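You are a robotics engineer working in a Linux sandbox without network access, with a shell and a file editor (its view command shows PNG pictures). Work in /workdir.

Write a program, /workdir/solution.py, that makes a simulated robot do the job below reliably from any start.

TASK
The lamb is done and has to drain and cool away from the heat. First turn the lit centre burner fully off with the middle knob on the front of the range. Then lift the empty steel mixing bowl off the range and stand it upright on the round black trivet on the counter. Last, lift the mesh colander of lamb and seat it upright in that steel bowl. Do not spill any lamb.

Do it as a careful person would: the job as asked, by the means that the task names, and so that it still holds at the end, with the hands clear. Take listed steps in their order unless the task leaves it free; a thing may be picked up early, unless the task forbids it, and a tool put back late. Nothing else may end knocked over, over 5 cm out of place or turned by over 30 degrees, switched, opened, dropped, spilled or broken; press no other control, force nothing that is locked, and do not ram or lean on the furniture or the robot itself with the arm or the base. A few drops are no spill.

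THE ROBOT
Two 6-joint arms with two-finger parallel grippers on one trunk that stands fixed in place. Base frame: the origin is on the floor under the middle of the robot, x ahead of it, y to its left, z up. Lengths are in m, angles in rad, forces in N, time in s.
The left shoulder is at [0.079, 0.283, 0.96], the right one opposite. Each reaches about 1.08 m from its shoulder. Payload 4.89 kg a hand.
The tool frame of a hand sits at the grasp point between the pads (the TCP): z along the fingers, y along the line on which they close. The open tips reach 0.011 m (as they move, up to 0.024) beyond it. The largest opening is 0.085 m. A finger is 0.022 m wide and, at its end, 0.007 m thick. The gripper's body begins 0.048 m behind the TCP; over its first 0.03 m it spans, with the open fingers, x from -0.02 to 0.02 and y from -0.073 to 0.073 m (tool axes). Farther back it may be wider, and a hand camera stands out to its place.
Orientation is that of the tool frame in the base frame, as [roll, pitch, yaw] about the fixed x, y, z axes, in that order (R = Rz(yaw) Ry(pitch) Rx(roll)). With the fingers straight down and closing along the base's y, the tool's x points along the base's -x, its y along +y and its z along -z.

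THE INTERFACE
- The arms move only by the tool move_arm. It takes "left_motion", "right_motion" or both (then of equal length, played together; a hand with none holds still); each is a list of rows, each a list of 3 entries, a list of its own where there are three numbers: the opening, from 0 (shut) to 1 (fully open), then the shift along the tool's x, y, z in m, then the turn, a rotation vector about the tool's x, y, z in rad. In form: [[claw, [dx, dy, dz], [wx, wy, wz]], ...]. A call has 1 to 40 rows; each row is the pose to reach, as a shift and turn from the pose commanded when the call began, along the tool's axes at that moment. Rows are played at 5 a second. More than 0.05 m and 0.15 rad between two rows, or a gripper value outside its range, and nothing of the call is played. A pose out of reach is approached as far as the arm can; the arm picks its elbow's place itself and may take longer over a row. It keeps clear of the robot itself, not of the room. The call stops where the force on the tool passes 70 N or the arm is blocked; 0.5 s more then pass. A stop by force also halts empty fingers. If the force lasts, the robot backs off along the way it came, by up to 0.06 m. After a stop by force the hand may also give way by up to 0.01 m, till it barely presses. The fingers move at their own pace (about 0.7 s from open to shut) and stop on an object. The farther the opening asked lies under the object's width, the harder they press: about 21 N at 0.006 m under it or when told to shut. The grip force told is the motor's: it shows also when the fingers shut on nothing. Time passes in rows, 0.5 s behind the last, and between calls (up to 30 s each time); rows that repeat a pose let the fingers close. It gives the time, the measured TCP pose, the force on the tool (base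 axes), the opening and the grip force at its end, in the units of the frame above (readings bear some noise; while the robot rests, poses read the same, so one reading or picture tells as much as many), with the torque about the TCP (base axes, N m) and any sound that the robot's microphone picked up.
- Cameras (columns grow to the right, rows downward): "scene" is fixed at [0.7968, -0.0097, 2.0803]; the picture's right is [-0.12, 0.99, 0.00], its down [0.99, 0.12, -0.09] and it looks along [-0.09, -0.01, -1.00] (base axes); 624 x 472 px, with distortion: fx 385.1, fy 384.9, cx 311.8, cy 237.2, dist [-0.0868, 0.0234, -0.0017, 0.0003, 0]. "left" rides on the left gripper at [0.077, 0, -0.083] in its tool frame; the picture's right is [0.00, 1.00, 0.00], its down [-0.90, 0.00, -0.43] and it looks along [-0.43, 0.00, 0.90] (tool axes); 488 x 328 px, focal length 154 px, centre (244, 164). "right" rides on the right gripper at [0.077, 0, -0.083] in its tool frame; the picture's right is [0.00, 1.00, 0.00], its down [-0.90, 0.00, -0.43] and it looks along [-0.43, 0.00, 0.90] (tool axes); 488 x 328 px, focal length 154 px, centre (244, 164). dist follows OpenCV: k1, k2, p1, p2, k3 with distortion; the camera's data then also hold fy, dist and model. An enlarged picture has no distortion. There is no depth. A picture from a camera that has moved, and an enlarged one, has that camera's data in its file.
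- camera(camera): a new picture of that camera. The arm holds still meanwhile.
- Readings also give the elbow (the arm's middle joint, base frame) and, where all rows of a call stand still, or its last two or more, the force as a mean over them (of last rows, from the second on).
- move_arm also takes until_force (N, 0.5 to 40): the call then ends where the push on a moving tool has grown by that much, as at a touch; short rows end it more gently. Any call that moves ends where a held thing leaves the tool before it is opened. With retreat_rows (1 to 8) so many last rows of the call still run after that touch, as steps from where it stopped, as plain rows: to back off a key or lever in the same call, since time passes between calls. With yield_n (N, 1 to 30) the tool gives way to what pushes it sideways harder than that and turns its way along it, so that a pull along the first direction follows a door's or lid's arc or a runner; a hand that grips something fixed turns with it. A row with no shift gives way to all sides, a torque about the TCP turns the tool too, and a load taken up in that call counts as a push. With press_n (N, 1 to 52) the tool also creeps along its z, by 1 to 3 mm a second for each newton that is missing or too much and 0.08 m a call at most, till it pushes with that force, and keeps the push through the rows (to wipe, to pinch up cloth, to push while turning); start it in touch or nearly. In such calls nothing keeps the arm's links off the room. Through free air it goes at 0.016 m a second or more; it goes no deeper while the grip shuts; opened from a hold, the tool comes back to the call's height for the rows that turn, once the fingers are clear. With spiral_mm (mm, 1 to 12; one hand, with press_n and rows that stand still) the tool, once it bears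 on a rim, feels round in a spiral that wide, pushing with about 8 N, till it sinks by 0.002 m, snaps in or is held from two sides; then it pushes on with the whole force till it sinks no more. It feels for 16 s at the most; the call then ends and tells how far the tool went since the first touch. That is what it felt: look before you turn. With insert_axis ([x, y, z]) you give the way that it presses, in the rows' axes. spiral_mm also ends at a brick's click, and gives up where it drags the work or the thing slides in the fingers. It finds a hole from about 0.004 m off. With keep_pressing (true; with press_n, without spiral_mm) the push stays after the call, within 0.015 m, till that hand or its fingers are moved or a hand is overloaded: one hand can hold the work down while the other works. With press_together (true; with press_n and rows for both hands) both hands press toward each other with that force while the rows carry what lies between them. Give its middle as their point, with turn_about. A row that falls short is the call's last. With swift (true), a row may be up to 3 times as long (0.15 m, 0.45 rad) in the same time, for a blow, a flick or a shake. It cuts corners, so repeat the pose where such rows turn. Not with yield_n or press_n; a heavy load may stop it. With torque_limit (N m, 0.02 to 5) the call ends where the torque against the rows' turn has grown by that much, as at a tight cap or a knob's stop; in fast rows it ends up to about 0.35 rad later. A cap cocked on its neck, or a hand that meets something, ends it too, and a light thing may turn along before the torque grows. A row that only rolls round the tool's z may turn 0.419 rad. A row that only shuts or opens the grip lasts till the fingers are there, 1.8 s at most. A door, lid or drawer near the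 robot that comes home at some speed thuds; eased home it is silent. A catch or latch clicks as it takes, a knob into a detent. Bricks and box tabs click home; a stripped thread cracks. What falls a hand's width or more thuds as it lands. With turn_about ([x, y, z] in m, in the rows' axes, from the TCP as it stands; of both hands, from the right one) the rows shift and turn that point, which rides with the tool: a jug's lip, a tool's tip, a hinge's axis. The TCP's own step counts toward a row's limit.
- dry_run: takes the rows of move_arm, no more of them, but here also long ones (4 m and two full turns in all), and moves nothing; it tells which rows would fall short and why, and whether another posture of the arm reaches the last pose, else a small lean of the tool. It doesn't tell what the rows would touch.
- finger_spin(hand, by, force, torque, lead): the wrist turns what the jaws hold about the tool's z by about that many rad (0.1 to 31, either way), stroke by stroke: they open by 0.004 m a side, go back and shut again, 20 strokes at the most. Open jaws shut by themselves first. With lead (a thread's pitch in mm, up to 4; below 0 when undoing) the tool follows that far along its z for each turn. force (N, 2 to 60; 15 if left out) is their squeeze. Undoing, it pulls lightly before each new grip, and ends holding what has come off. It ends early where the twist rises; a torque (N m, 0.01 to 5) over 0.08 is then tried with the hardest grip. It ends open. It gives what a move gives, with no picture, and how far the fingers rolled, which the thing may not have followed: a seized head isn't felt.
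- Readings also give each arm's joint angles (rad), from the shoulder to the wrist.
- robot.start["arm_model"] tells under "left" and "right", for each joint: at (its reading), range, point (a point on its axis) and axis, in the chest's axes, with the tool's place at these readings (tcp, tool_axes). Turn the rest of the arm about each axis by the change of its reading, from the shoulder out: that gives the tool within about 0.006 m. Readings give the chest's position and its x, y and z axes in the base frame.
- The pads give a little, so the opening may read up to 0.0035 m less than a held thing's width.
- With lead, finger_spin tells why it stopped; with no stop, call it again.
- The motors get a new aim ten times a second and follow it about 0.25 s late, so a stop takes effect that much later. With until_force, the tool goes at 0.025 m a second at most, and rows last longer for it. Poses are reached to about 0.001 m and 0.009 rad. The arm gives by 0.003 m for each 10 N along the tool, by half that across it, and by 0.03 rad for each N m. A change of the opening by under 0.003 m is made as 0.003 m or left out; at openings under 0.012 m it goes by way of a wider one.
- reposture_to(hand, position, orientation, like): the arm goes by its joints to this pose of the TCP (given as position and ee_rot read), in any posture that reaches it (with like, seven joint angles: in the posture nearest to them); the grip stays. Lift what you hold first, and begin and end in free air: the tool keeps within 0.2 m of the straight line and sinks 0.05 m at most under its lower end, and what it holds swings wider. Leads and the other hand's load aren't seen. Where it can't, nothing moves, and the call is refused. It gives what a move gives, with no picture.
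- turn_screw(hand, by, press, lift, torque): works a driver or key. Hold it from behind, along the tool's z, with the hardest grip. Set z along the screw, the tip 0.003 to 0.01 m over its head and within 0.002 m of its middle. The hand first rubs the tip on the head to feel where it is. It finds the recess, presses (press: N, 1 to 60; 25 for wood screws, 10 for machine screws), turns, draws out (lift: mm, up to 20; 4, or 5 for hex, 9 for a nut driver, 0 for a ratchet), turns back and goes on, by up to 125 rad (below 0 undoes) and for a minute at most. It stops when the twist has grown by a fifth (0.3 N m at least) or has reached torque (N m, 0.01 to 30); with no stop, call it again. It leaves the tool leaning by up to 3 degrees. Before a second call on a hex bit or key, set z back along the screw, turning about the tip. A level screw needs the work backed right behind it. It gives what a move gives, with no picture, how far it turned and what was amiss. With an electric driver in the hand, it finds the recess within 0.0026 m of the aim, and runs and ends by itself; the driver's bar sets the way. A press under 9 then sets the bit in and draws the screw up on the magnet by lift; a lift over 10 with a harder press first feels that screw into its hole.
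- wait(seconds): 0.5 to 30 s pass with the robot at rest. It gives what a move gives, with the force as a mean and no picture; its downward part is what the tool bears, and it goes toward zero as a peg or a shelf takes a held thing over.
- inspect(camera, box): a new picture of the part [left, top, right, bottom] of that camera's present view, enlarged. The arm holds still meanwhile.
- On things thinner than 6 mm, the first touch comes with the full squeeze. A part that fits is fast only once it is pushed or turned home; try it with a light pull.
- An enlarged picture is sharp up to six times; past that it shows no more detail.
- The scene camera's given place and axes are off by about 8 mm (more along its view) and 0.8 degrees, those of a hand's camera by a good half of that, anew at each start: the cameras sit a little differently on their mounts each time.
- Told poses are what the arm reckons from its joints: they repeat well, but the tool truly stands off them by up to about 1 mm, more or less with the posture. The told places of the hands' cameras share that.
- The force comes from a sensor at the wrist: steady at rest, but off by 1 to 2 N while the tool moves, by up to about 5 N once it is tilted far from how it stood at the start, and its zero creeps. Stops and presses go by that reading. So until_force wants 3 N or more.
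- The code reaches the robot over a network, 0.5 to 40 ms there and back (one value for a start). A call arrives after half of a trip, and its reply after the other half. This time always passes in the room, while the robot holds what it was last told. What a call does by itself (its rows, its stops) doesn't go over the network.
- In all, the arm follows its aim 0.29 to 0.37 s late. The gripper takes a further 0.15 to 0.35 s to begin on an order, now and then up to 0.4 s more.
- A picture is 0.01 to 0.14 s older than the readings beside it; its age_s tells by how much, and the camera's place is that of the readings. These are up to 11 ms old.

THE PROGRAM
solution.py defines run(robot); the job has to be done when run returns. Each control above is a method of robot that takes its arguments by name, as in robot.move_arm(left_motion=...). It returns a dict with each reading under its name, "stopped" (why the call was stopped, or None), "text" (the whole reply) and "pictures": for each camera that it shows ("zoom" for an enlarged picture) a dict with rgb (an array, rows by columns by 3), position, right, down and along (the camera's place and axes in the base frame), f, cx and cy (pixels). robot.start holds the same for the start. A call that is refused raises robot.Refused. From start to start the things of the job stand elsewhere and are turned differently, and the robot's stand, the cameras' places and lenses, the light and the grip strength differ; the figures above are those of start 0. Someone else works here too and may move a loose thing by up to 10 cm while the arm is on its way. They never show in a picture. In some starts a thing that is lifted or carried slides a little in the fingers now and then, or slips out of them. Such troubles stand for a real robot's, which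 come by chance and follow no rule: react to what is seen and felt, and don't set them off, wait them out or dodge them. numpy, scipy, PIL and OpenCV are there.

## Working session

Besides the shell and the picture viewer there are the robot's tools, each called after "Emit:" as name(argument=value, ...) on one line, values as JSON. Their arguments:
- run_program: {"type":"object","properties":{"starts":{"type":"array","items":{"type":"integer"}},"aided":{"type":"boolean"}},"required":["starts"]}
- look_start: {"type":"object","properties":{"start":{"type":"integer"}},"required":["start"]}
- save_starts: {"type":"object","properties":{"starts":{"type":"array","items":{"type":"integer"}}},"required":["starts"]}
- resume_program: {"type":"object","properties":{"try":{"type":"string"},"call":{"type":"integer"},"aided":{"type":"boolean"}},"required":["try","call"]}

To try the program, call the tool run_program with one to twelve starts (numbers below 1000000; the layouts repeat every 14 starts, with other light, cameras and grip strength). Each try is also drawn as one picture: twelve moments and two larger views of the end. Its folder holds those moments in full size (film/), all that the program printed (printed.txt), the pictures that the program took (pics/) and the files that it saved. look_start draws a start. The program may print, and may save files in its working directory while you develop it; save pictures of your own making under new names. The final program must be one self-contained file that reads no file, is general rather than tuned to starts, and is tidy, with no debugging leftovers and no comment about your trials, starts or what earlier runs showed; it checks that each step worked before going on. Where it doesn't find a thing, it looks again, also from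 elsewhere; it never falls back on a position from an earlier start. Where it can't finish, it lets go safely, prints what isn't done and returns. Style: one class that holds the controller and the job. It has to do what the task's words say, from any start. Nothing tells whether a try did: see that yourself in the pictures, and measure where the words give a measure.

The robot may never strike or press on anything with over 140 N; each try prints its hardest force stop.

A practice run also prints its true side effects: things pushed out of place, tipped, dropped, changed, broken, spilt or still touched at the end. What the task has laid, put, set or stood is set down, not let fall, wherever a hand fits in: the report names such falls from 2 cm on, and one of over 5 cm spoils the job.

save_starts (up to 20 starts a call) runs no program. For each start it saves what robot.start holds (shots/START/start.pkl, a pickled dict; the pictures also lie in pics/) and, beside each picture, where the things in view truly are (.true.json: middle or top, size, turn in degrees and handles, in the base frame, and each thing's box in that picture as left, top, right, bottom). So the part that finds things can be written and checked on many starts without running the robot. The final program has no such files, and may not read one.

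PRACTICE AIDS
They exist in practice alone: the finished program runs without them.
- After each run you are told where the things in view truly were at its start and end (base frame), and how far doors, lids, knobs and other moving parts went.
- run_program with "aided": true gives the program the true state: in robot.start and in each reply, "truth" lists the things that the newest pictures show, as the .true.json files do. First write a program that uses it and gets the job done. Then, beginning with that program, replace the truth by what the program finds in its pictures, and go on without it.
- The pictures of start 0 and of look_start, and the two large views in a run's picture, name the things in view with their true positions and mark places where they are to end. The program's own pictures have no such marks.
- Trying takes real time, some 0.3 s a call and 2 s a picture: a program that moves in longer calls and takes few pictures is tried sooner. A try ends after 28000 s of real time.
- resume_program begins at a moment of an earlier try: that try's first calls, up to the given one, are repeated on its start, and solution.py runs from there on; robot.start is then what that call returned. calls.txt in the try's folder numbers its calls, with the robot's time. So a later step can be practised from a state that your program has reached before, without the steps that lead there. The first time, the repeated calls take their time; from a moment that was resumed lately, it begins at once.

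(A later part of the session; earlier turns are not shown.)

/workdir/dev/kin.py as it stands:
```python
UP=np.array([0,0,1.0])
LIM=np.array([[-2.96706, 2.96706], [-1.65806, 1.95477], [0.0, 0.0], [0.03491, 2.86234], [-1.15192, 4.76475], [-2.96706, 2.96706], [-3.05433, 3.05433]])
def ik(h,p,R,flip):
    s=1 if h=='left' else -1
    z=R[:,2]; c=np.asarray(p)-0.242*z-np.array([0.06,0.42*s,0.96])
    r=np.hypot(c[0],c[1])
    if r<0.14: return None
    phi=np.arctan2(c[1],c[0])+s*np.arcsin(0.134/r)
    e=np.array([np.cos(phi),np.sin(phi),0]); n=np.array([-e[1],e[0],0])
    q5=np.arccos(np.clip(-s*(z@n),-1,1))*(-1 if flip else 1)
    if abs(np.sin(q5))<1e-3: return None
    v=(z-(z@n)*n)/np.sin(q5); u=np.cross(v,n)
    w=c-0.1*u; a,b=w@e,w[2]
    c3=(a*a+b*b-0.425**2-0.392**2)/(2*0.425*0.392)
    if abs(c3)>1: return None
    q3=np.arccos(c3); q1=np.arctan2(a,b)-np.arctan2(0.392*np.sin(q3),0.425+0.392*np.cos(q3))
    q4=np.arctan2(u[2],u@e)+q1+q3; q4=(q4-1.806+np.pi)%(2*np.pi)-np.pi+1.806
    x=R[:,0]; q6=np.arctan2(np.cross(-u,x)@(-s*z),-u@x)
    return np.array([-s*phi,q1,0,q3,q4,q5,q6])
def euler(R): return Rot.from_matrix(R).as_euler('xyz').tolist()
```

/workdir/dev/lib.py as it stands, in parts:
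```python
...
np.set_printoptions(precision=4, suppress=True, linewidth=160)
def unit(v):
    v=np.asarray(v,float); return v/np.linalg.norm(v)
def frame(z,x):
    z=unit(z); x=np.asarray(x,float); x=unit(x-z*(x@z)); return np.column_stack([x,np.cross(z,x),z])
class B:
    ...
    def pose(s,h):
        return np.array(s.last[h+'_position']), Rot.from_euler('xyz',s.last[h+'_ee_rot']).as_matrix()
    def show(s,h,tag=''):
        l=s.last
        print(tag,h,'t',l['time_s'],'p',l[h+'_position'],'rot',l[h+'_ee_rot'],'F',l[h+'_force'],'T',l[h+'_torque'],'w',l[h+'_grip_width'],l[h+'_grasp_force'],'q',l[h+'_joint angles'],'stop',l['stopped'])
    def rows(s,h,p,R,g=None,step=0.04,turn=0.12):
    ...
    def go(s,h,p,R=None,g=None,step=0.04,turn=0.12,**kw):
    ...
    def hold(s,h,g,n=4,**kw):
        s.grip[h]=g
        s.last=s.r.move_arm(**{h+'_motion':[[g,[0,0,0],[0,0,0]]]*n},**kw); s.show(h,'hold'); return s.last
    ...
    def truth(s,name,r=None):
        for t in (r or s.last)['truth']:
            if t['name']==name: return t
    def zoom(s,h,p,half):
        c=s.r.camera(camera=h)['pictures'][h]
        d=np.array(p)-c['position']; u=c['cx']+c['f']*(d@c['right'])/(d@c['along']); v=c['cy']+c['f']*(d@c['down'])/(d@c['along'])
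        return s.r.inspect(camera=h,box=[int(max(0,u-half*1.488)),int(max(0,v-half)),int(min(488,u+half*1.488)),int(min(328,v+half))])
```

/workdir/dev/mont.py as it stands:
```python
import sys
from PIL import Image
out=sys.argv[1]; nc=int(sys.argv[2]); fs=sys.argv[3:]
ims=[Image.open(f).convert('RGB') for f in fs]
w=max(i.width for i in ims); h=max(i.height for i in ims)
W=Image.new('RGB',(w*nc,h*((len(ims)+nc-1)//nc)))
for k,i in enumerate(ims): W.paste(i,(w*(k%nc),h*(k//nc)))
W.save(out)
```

```bash
cd /workdir; head -22 runs/003_start0/printed.txt | cut -c1-260; ls runs/003_start0/pics/*.png | xargs -n1 basename | tr '\n' ' '; P=runs/003_start0/pics; python3 dev/mont.py dev/v.png 3 $(ls $P/*_zoom.png) $(ls $P/*_left.png | sed -n 2p)
```

```text
[{'name': 'centre burner knob', 'centre': [0.715, 0.2, 0.832], 'handles': [[0.698, 0.2, 0.832]], 'moves': 'turns', 'axis': [-1.0, 0.0, 0.0], 'pivot': [0.732, 0.2, 0.832], 'now': 90.0, 'shut_open': [0.0, 165.0]}]
go right t 2.3 p [0.3799, -0.3994, 1.2498] rot [3.138, 0.0, -3.141] F [0.1, 0.0, -0.2] T [0.0, 0.01, -0.03] w 0.0852 0.0 q [-0.37, -0.421, 0.0, 1.616, 1.194, 1.567, -0.37] stop None
solution.py:72: UserWarning: Gimbal lock detected. Setting third angle to zero since it is not possible to uniquely determine all angles.
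  b.repo('left',[0.50,0.3,1.1],frame([1,0,0],UP),1)
repo left t 6.6 p [0.5001, 0.3002, 1.1] rot [1.002, -1.567, 2.143] F [-1.0, -0.1, -0.7] T [-0.09, -0.27, 0.03] w 0.0852 0.0 q [-0.07, -0.422, 0.0, 2.381, 0.389, -1.503, 0.003] stop None
go left t 8.1 p [0.5596, 0.4295, 1.0501] rot [-0.021, -1.288, -3.126] F [-1.3, 0.1, -0.9] T [-0.11, -0.23, -0.03] w 0.0852 0.0 q [-0.565, -0.112, 0.0, 2.576, 1.227, -1.025, 0.173] stop None
go left t 11.1 p [0.5608, -0.0005, 1.0008] rot [0.0, -1.278, -3.14] F [-1.1, 0.2, -1.3] T [-0.11, -0.32, -0.05] w 0.0852 0.1 q [0.73, 0.497, 0.0, 1.983, 1.297, -2.265, -0.255] stop None
go left t 13.2 p [0.5516, 0.2005, 0.8605] rot [0.661, -1.564, 2.475] F [-1.3, -0.3, -0.8] T [-0.09, -0.25, 0.04] w 0.0852 0.0 q [0.302, 0.483, 0.0, 2.388, 1.306, -1.868, 0.003] stop None
go left t 14.4 p [0.6197, 0.2003, 0.8313] rot [-2.142, -1.567, -0.993] F [-1.4, 0.1, -0.9] T [-0.12, -0.25, -0.02] w 0.0852 0.0 q [0.255, 0.62, 0.0, 2.22, 1.267, -1.833, -0.003] stop None
go left t 17.9 p [0.6198, 0.2, 0.8318] rot [1.569, 0.002, 1.571] F [-1.4, 0.2, -0.3] T [-0.12, -0.2, -0.04] w 0.0428 0.1 q [0.251, 0.62, 0.0, 2.222, 1.271, -1.824, 1.573] stop None
go left t 21.1 p [0.6805, 0.1999, 0.8321] rot [1.571, 0.002, 1.571] F [-1.4, -0.2, -1.1] T [-0.09, -0.3, 0.0] w 0.0428 0.1 q [0.216, 0.67, 0.0, 2.072, 1.171, -1.787, 1.573] stop None
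   > left joints allow a turn about the tool's z of: [4.538, -1.396]
go left t 22.5 p [0.6911, 0.1997, 0.8318] rot [1.569, 0.002, 1.571] F [-3.0, -0.4, -1.2] T [-0.1, -0.33, 0.04] w 0.044 1.7 q [0.211, 0.682, 0.0, 2.044, 1.155, -1.784, 1.571] stop stopped in row 1 (left hand): the force on the tool changed by as much as was ask
   > left joints allow a turn about the tool's z of: [4.538, -1.396]
   > stopped in row 1 (left hand): the force on the tool changed by as much as was asked; the commanded pose now lies on the row's line, as far along as the tool got
hold left t 24.9 p [0.6866, 0.1994, 0.8323] rot [1.573, 0.0, 1.567] F [-13.4, -0.4, 0.8] T [-0.08, -0.24, -0.09] w 0.0148 20.9 q [0.211, 0.675, 0.0, 2.054, 1.155, -1.778, 1.573] stop None
   > left joints allow a turn about the tool's z of: [4.538, -1.396]
 left t 31.3 p [0.6868, 0.1994, 0.8314] rot [-1.576, -1.515, -1.571] F [-1.9, 0.0, -0.8] T [-0.37, -0.21, -0.08] w 0.0148 20.4 q [0.211, 0.677, 0.0, 2.056, 1.162, -1.777, -0.056] stop stopped in row 28 (left hand): the torque grew by the amount asked; the comm
   > left joints allow a turn about the tool's z of: [2.967, -2.967]
   > stopped in row 28 (left hand): the torque grew by the amount asked; the commanded pose is now the measured one
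{'name': 'centre burner knob', 'centre': [0.715, 0.2, 0.832], 'handles': [[0.698, 0.2, 0.832]], 'moves': 'turns', 'axis': [-1.0, 0.0, 0.0], 'pivot': [0.732, 0.2, 0.832], 'now': -0.0, 'shut_open': [0.0, 165.0]}
hold left t 33.5 p [0.6868, 0.1994, 0.8314] rot [-1.592, -1.506, -1.555] F [-1.0, 0.1, -1.4] T [-0.1, -0.34, -0.05] w 0.0428 0.0 q [0.211, 0.677, 0.0, 2.056, 1.161, -1.777, -0.065] stop None
000_left.png 000_right.png 000_scene.png 005_left.png 006_zoom.png 008_left.png 009_zoom.png 012_left.png 013_zoom.png 015_left.png 016_zoom.png 018_left.png 019_zoom.png 023_left.png 024_zoom.png 026_left.png 027_zoom.png 030_left.png 031_zoom.png 035_left.png 036_zoom.png 
```

View /workdir/dev/v.png

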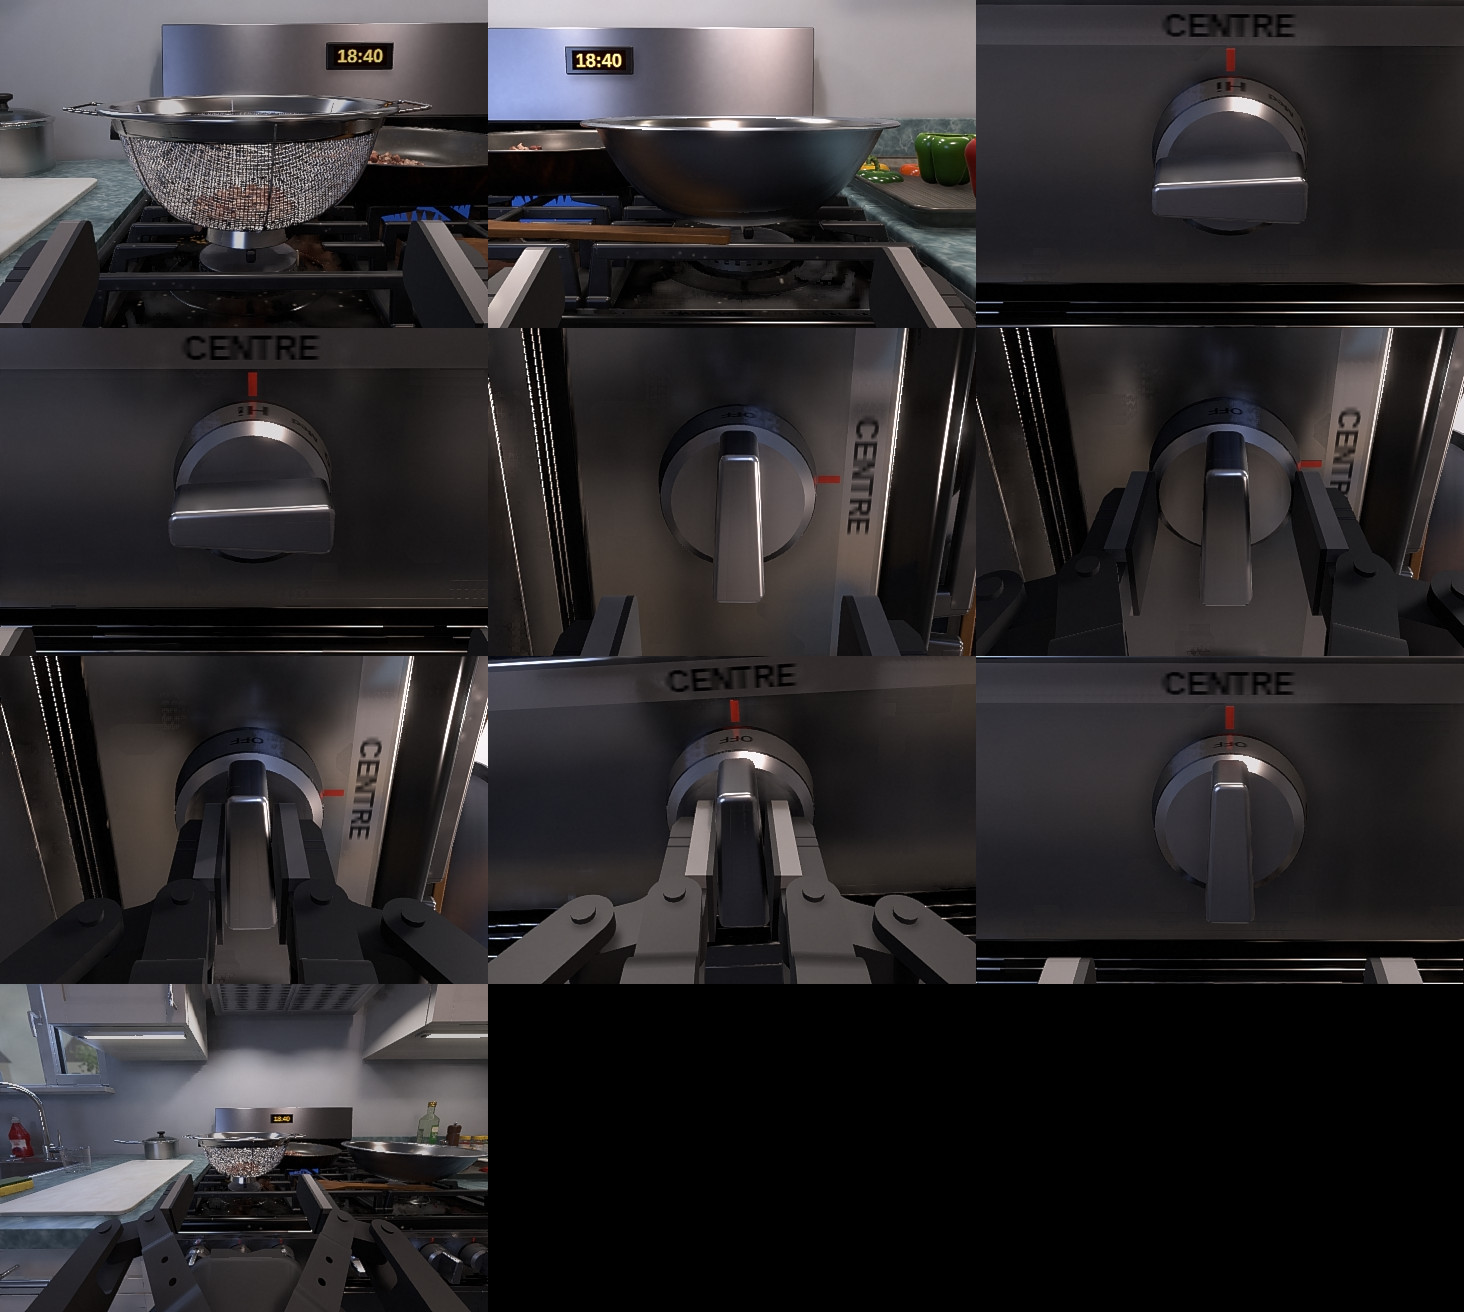

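```bash
cd /workdir; cat > dev/t.py <<'E'
import json, numpy as np, cv2
from PIL import Image
def load(p):
    c=json.load(open(p+'.json')); c={k:np.array(v) for k,v in c.items()}; c['rgb']=np.array(Image.open(p+'.png').convert('RGB')); return c
def proj(c,P):
    d=P-c['position']; z=d@c['along']; return np.stack([c['cx']+c['f']*(d@c['right'])/z, c['cy']+c['f']*(d@c['down'])/z],-1)
out=[]
for p,C in [('runs/003_start0/pics/006_zoom',[0.881,0.429]),('runs/003_start0/pics/009_zoom',[0.891,-0.021])]:
    c=load(p)
    ys=np.arange(0.18,-0.18,-0.0003); zs=np.arange(1.095,0.93,-0.0003)
    Y,Z=np.meshgrid(ys,zs); P=np.stack([np.full_like(Y,C[0]-0.02),Y+C[1],Z],-1)
    uv=proj(c,P).astype(np.float32); im=cv2.remap(c['rgb'],uv[...,0],uv[...,1],cv2.INTER_CUBIC)
    im=(255*(im/255.)**0.7).astype(np.uint8)
    for y in np.arange(-0.16,0.161,0.02):
        u=int((0.18-y)/0.0003); im[::4,u]=(0,255,0); cv2.putText(im,'%d'%round(y*1000),(u,12),0,0.4,(255,255,0))
    for z in np.arange(0.945,1.09,0.02):
        v=int((1.095-z)/0.0003); im[v,::4]=(0,255,0); cv2.putText(im,'%.3f'%z,(0,v),0,0.4,(255,255,0))
    out.append(im)
Image.fromarray(np.vstack(out)).save('dev/v.png')
E
python3 dev/t.py
```

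```text
(no output)
```

View /workdir/dev/v.png

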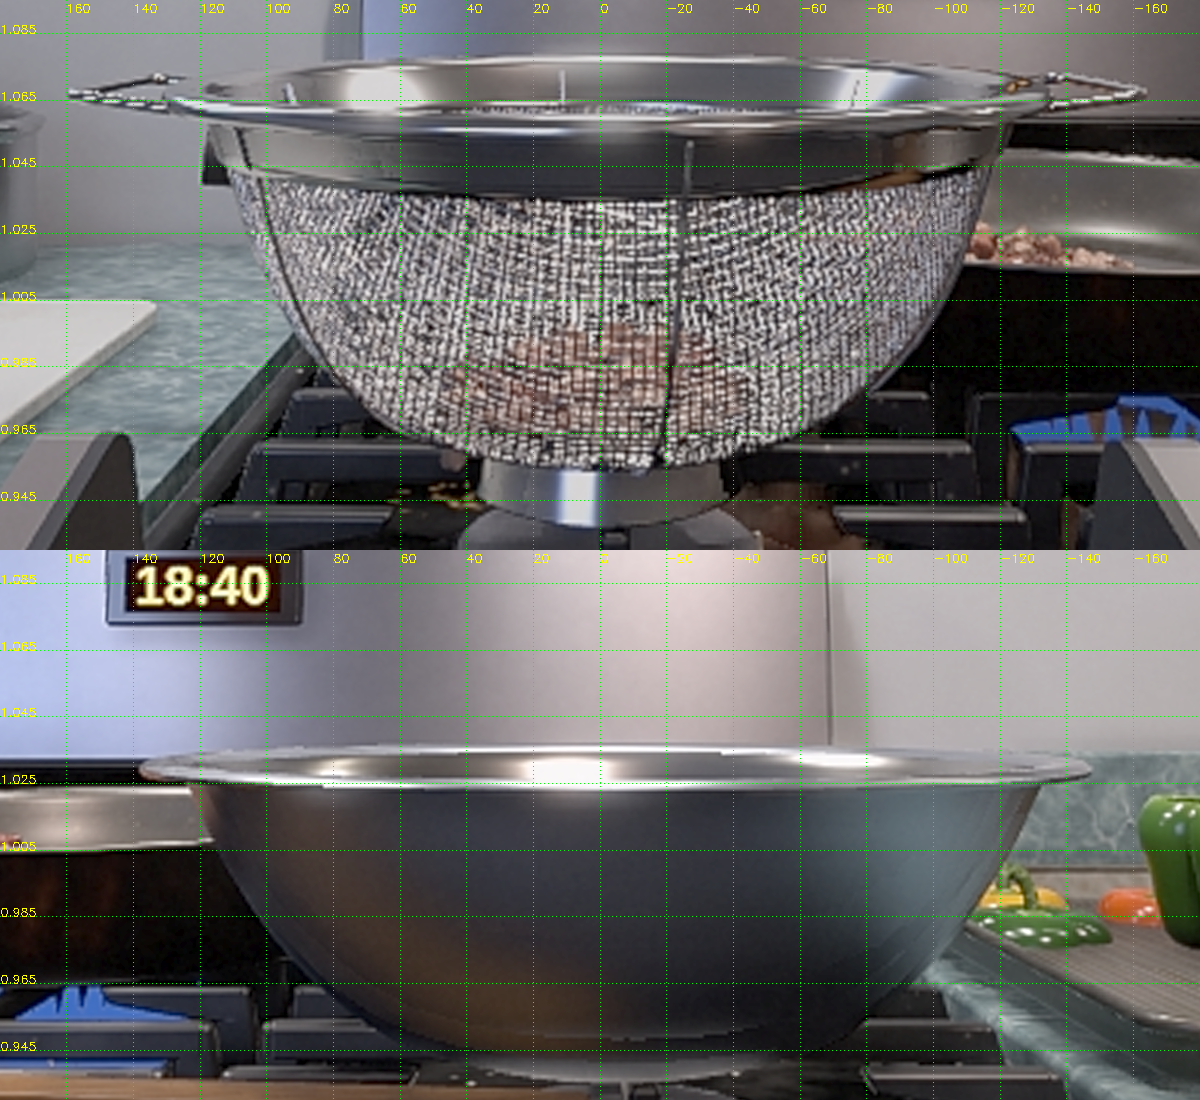

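```bash
cd /workdir; cat > dev/e3.py <<'E'
def gripframe(o,beta,sx):
    t=np.cross(UP,o)*sx
    return frame(-o*np.sin(beta)-UP*np.cos(beta),t)
def trial(b,h,name,rimr,beta,depth,az,sx,pic=False):
    robot=b.r
    t=b.truth(name,robot.camera(camera='scene')); C=np.array(t['centre']); top=t['foot_top_z'][1]
    o=np.array([np.cos(az),np.sin(az),0]); R=gripframe(o,np.radians(beta),sx)
    P=np.array([C[0],C[1],top-0.003])+o*rimr+R[:,2]*depth
    b.go(h,P-R[:,2]*0.07,R,g=0.5)
    b.go(h,P,R,until_force=6)
    f0=b.hold(h,0.5,3); F0=np.array(f0[h+'_force']); T0=np.array(f0[h+'_torque'])
    r=b.hold(h,0,5); w1=r[h+'_grip_width']; F1=np.array(r[h+'_force'])-F0
    t1=b.truth(name,robot.camera(camera='scene'))
    b.go(h,P+UP*0.05,R,step=0.01)
    r=b.hold(h,0,4)
    t2=b.truth(name,robot.camera(camera='scene'))
    if pic: b.zoom(h,P+UP*0.05,60)
    print('RES',name,beta,depth,'w',w1,r[h+'_grip_width'],r[h+'_grasp_force'],'F1',F1,'closed',np.array(t1['centre'])-C,t1['tilt'],'lifted',np.array(t2['centre'])-C,t2['tilt'],'F',np.array(r[h+'_force'])-F0,'T',np.array(r[h+'_torque'])-T0)
    b.go(h,P,R,step=0.01,until_force=8)
    b.hold(h,0.45,4)
    b.go(h,b.pose(h)[0]-R[:,2]*0.07,R)
def run(robot):
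    b=B(robot)
    b.go('left',[0.5,0.45,1.25])
    for beta,depth in [(45,0.008),(55,0.008),(35,0.008),(30,0.02),(45,0.02)]:
        trial(b,'right','steel mixing bowl',0.131,beta,depth,np.radians(205),1,True)
    b.go('right',[0.45,-0.45,1.25])
    for beta,depth in [(40,0.008),(30,0.008),(50,0.008),(20,0.02),(35,0.02)]:
        trial(b,'left','mesh colander',0.124,beta,depth,np.radians(180),1,True)
E
sed -i "s/print(tag,h,'t'/VERB and print(tag,h,'t'/; s/^def unit/VERB=True\ndef unit/" dev/lib.py
(cat dev/lib.py dev/kin.py dev/e3.py; echo "VERB=False") > solution.py
```

```text
(no output)
```

Emit:
run_program(starts=[0], aided=true)

```text
start 0: the program ran to its end; ended at 202 s after 142 calls; force stops 0; side effects: none; picture: runs/004_start0/film.png
truly, at the start (base frame, m): centre burner knob middle [0.715, 0.2, 0.832], turned to 90.0 degrees (shut 0.0, open 165.0); steel mixing bowl middle [0.891, -0.021, 0.99], turned -90.0 degrees; trivet middle [0.739, -0.41, 0.929], turned -165.0 degrees; mesh colander middle [0.881, 0.429, 1.009], turned -90.0 degrees; bowl top [0.891, -0.021, 0.949], turned -90.0 degrees; front left burner knob middle [0.715, 0.355, 0.832], turned to 0.0 degrees (shut 0.0, open 165.0); wooden spatula middle [0.81, 0.144, 0.949], turned 84.0 degrees; back left burner knob middle [0.715, 0.44, 0.832], turned to 0.0 degrees (shut 0.0, open 165.0); oven light knob middle [0.715, 0.525, 0.832], turned to 0.0 degrees (shut 0.0, open 90.0)
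truly, at the end (base frame, m): centre burner knob middle [0.715, 0.2, 0.832], turned to 90.0 degrees (shut 0.0, open 165.0); steel mixing bowl middle [0.92, -0.016, 0.99], turned -92.0 degrees; trivet middle [0.739, -0.41, 0.929], turned -165.0 degrees; mesh colander middle [0.921, 0.428, 1.01], turned -91.0 degrees; bowl top [0.92, -0.016, 0.949], turned -92.0 degrees; large burner cap middle [0.911, 0.429, 0.908], turned -90.0 degrees; back left burner knob middle [0.715, 0.44, 0.832], turned to 0.0 degrees (shut 0.0, open 165.0); front left burner knob middle [0.715, 0.355, 0.832], turned to 0.0 degrees (shut 0.0, open 165.0); oven light knob middle [0.715, 0.525, 0.832], turned to 0.0 degrees (shut 0.0, open 90.0); wooden spatula middle [0.81, 0.144, 0.949], turned 84.0 degrees; burner grate middle [1.031, 0.431, 0.916], turned -90.0 degrees; frying pan middle [1.074, 0.323, 0.994], turned 103.0 degrees; narrow burner grate middle [1.031, 0.198, 0.916], turned -90.0 degrees; oval burner cap middle [1.032, 0.2, 0.904], turned -90.0 degrees; medium burner cap middle [1.15, 0.429, 0.904], turned -90.0 degrees
truly, parts that move: centre burner knob turns from 0 (shut) to 165 (open) degrees: 90 at the start, 90 to 90 on the way, 90 at the end; front left burner knob turns from 0 (shut) to 165 (open) degrees: 0 at the start, 0 to 0 on the way, 0 at the end; back left burner knob turns from 0 (shut) to 165 (open) degrees: 0 at the start, 0 to 0 on the way, 0 at the end; oven light knob turns from 0 (shut) to 90 (open) degrees: 0 at the start, 0 to 0 on the way, 0 at the end; oven dial turns from 0 (shut) to 260 (open) degrees: 0 at the start, 0 to 0 on the way, 0 at the end; back right burner knob turns from 0 (shut) to 165 (open) degrees: 0 at the start, 0 to 0 on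 the way, 0 at the end; front right burner knob turns from 0 (shut) to 165 (open) degrees: 0 at the start, 0 to 0 on the way, 0 at the end
RES steel mixing bowl 45 0.008 w 0.0108 0.0108 21.1 F1 [-0.2  0.7 -0.1] closed [ 0.006 -0.001  0.01 ] 4 lifted [ 0.005 -0.001  0.063] 6 F [-0.2  0.3 -3.9] T [-0.22  0.38 -0.06]
RES steel mixing bowl 55 0.008 w 0.0108 0.0108 21.2 F1 [ 0.6 -0.2 -0.6] closed [0.01  0.002 0.031] 13 lifted [0.01  0.001 0.083] 14 F [ 0.3  0.  -4. ] T [-0.15  0.43  0.02]
RES steel mixing bowl 35 0.008 w 0.0104 0.01 21.0 F1 [ 0.   1.2 -0.3] closed [0.001 0.    0.   ] 1 lifted [-0.001 -0.002  0.042] 4 F [ 0.6  0.2 -4. ] T [-0.15  0.43 -0.01]
RES steel mixing bowl 30 0.02 w 0.0096 0.0092 18.3 F1 [ 0.4 -0.3 -0.4] closed [0.001 0.001 0.   ] 1 lifted [-0.002 -0.002  0.038] 6 F [ 0.2 -0.5 -3.6] T [-0.11  0.39  0.01]
RES steel mixing bowl 45 0.02 w 0.0092 0.0092 18.5 F1 [-0.2 -0.2 -0.3] closed [0.006 0.003 0.02 ] 8 lifted [0.004 0.005 0.073] 9 F [ 0.1 -0.8 -3.6] T [-0.09  0.39  0.06]
RES mesh colander 40 0.008 w 0.0132 0.0132 20.7 F1 [0.4 0.2 0. ] closed [0.008 0.    0.008] 3 lifted [0.007 0.001 0.061] 4 F [ 0.1  0.  -4.3] T [-0.02  0.45  0.  ]
RES mesh colander 30 0.008 w 0.0144 0.0132 20.8 F1 [0.6 0.3 0.2] closed [0.003 0.    0.   ] 1 lifted [-0.004  0.     0.036] 7 F [ 0.5 -0.1 -4.1] T [0.01 0.46 0.01]
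RES mesh colander 50 0.008 w 0.0132 0.0132 21.3 F1 [-0.1  0.   0.4] closed [0.015 0.    0.027] 12 lifted [0.015 0.001 0.082] 14 F [-0.1  0.1 -4.2] T [-0.01  0.45 -0.02]
RES mesh colander 20 0.02 w 0.012 0.0104 20.7 F1 [-0.3  0.4 -0.4] closed [ 0.001 -0.001  0.   ] 0 lifted [-0.007  0.     0.032] 8 F [-0.2 -0.1 -4.5] T [-0.02  0.32  0.01]
RES mesh colander 35 0.02 w 0.0112 0.0128 19.8 F1 [-0.3 -0.3 -0.3] closed [0.009 0.    0.014] 6 lifted [0.008 0.    0.057] 5 F [ 0.3 -0.2 -3.7] T [ 0.01  0.49 -0.02]
```

```bash
cd /workdir; P=runs/004_start0/pics; Z=($(ls $P/*_zoom.png)); L=($(ls $P/*_left.png)); R=($(ls $P/*_right.png)); python3 dev/mont.py dev/v.png 3 ${Z[0]} ${Z[3]} ${R[1]} ${Z[5]} ${Z[9]} ${L[1]}; ls runs/004_start0/film
```

```text
00_0s.png
01_18s.png
02_33s.png
03_49s.png
04_61s.png
05_79s.png
06_100s.png
07_119s.png
08_137s.png
09_158s.png
10_176s.png
11_202s.png
```

View /workdir/dev/v.png

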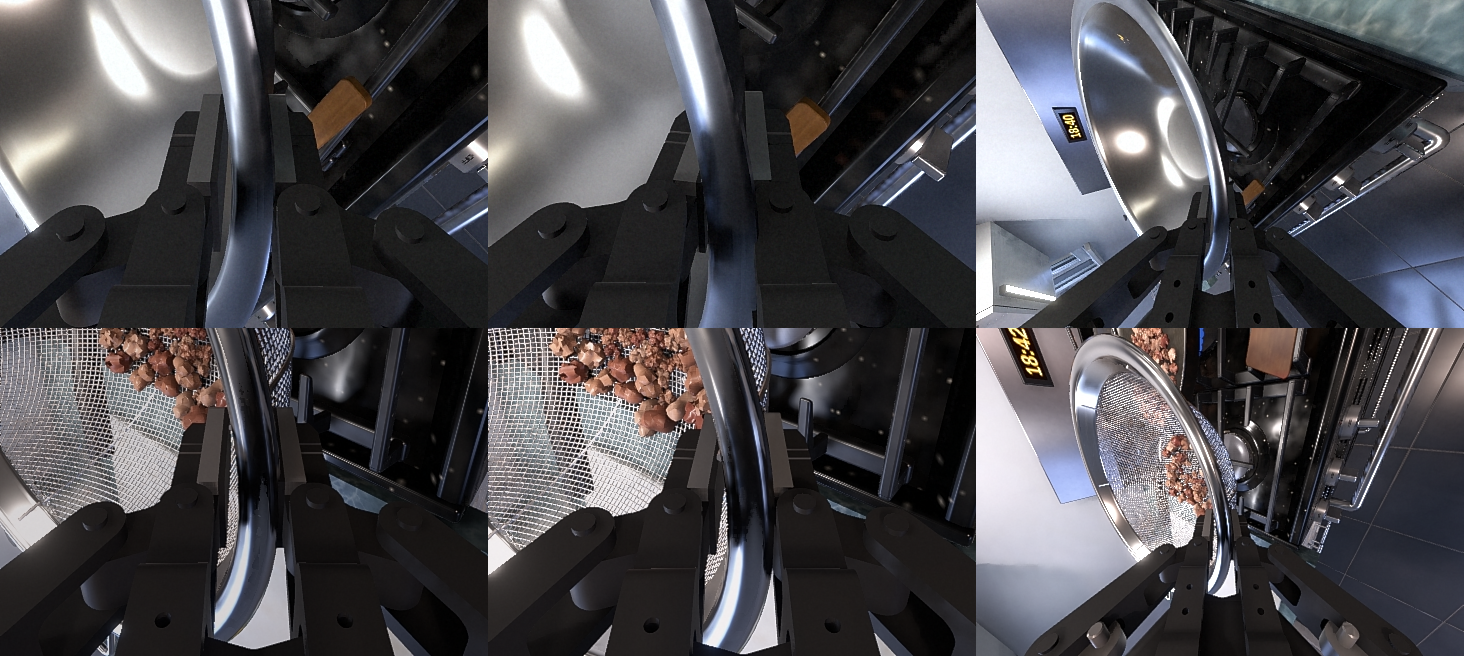

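```bash
cd /workdir; python3 - <<'E'
s=open('dev/e3.py').read()
s=s[:s.index('def run')]+'''def run(robot):
    b=B(robot)
    b.go('left',[0.5,0.45,1.25])
    for beta,depth in [(38,0.014),(35,0.02),(33,0.026),(30,0.032),(30,0.038)]:
        trial(b,'right','steel mixing bowl',0.130,beta,depth,np.radians(205),1,True)
    b.go('right',[0.45,-0.45,1.25])
    for beta,depth in [(34,0.014),(30,0.02),(27,0.026),(22,0.032),(20,0.038)]:
        trial(b,'left','mesh colander',0.122,beta,depth,np.radians(180),1,True)
'''
s=s.replace("b.go(h,P,R,until_force=6)","b.go(h,P,R,until_force=6); print('stop',b.last['stopped'],b.pose(h)[0]-P)")
open('dev/e4.py','w').write(s)
E
(cat dev/lib.py dev/kin.py dev/e4.py; echo "VERB=False") > solution.py
```

```text
(no output)
```

Emit:
run_program(starts=[0], aided=true)

```text
start 0: the program ran to its end; ended at 200 s after 142 calls; force stops 0; side effects: none; picture: runs/005_start0/film.png
truly, at the start (base frame, m): centre burner knob middle [0.715, 0.2, 0.832], turned to 90.0 degrees (shut 0.0, open 165.0); steel mixing bowl middle [0.891, -0.021, 0.99], turned -90.0 degrees; trivet middle [0.739, -0.41, 0.929], turned -165.0 degrees; mesh colander middle [0.881, 0.429, 1.009], turned -90.0 degrees; bowl top [0.891, -0.021, 0.949], turned -90.0 degrees; front left burner knob middle [0.715, 0.355, 0.832], turned to 0.0 degrees (shut 0.0, open 165.0); wooden spatula middle [0.81, 0.144, 0.949], turned 84.0 degrees; back left burner knob middle [0.715, 0.44, 0.832], turned to 0.0 degrees (shut 0.0, open 165.0); oven light knob middle [0.715, 0.525, 0.832], turned to 0.0 degrees (shut 0.0, open 90.0)
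truly, at the end (base frame, m): centre burner knob middle [0.715, 0.2, 0.832], turned to 90.0 degrees (shut 0.0, open 165.0); steel mixing bowl middle [0.899, -0.022, 0.99], turned -92.0 degrees; trivet middle [0.739, -0.41, 0.929], turned -165.0 degrees; mesh colander middle [0.887, 0.428, 1.009], turned -90.0 degrees; bowl top [0.899, -0.022, 0.949], turned -92.0 degrees; large burner cap middle [0.911, 0.429, 0.908], turned -90.0 degrees; back left burner knob middle [0.715, 0.44, 0.832], turned to 0.0 degrees (shut 0.0, open 165.0); front left burner knob middle [0.715, 0.355, 0.832], turned to 0.0 degrees (shut 0.0, open 165.0); oven light knob middle [0.715, 0.525, 0.832], turned to 0.0 degrees (shut 0.0, open 90.0); wooden spatula middle [0.81, 0.144, 0.949], turned 84.0 degrees; burner grate middle [1.031, 0.431, 0.916], turned -90.0 degrees; frying pan middle [1.074, 0.323, 0.994], turned 103.0 degrees; narrow burner grate middle [1.031, 0.198, 0.916], turned -90.0 degrees; oval burner cap middle [1.032, 0.2, 0.904], turned -90.0 degrees; medium burner cap middle [1.15, 0.429, 0.904], turned -90.0 degrees; glass pot lid middle [1.183, 0.466, 0.972], turned -90.0 degrees
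truly, parts that move: centre burner knob turns from 0 (shut) to 165 (open) degrees: 90 at the start, 90 to 90 on the way, 90 at the end; front left burner knob turns from 0 (shut) to 165 (open) degrees: 0 at the start, 0 to 0 on the way, 0 at the end; back left burner knob turns from 0 (shut) to 165 (open) degrees: 0 at the start, 0 to 0 on the way, 0 at the end; oven light knob turns from 0 (shut) to 90 (open) degrees: 0 at the start, 0 to 0 on the way, 0 at the end; oven dial turns from 0 (shut) to 260 (open) degrees: 0 at the start, 0 to 0 on the way, 0 at the end; back right burner knob turns from 0 (shut) to 165 (open) degrees: 0 at the start, 0 to 0 on the way, 0 at the end; front right burner knob turns from 0 (shut) to 165 (open) degrees: 0 at the start, 0 to 0 on the way, 0 at the end
stop None [-0.0003  0.0003 -0.0002]
RES steel mixing bowl 38 0.014 w 0.01 0.01 20.4 F1 [-0.1  0.6 -0.4] closed [ 0.004 -0.002  0.002] 1 lifted [ 0.004 -0.001  0.055] 1 F [ 0.4  0.2 -3.9] T [-0.19  0.45 -0.01]
stop None [-0.0003 -0.0002 -0.0004]
RES steel mixing bowl 35 0.02 w 0.0084 0.0096 19.1 F1 [-0.3  0.2  0.1] closed [0.002 0.    0.   ] 1 lifted [0.003 0.    0.044] 2 F [ 0.4  0.  -3.9] T [-0.16  0.43 -0.01]
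stop None [0.0003 0.0003 0.0003]
RES steel mixing bowl 33 0.026 w 0.008 0.008 19.4 F1 [-0.3 -0.3  0.2] closed [0.003 0.001 0.   ] 1 lifted [ 0.002 -0.001  0.046] 3 F [ 1.   0.5 -2.5] T [-0.22  0.58 -0.01]
stop None [ 0.     -0.0001  0.0004]
RES steel mixing bowl 30 0.032 w 0.0084 0.0076 19.0 F1 [0.2 0.  0. ] closed [0.003 0.001 0.   ] 1 lifted [0.    0.    0.039] 5 F [-0.5  0.3 -3.4] T [-0.2   0.3  -0.07]
stop None [ 0.0003 -0.0004  0.0002]
RES steel mixing bowl 30 0.038 w 0.0084 0.0076 19.3 F1 [ 0.8 -0.8  1.2] closed [0.001 0.001 0.   ] 1 lifted [-0.001  0.001  0.038] 6 F [ 0.3  0.2 -3.1] T [-0.2   0.42 -0.03]
stop None [ 0.0004  0.0006 -0.0003]
RES mesh colander 34 0.014 w 0.0128 0.0128 20.1 F1 [ 0.   0.  -1.3] closed [0.007 0.001 0.006] 2 lifted [0.006 0.    0.059] 4 F [ 0.3 -0.7 -4.3] T [0.06 0.44 0.06]
stop None [0.0005 0.0006 0.0001]
RES mesh colander 30 0.02 w 0.0108 0.0108 20.2 F1 [-0.4 -0.1 -0.5] closed [0.007 0.    0.004] 1 lifted [0.006 0.    0.057] 3 F [ 0.1 -0.5 -4.1] T [0.04 0.41 0.03]
stop None [-0.     -0.0006 -0.0002]
RES mesh colander 27 0.026 w 0.0104 0.0104 18.7 F1 [0.5 0.  0.1] closed [ 0.005 -0.001  0.001] 0 lifted [0.004 0.    0.055] 1 F [ 0.4  0.1 -4.4] T [ 0.02  0.45 -0.01]
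stop None [ 0.0007 -0.0002 -0.    ]
RES mesh colander 22 0.032 w 0.0116 0.0108 18.4 F1 [ 0.5  0.2 -0.1] closed [0.005 0.    0.   ] 1 lifted [0.001 0.    0.04 ] 5 F [ 0.5  0.  -4.2] T [ 0.02  0.48 -0.01]
stop None [ 0.0006 -0.0001  0.0003]
RES mesh colander 20 0.038 w 0.0136 0.0124 17.9 F1 [ 0.2 -0.1 -0.7] closed [0.004 0.    0.   ] 1 lifted [-0.003  0.     0.036] 8 F [ 0.6  0.1 -4.2] T [-0.02  0.47  0.  ]
```

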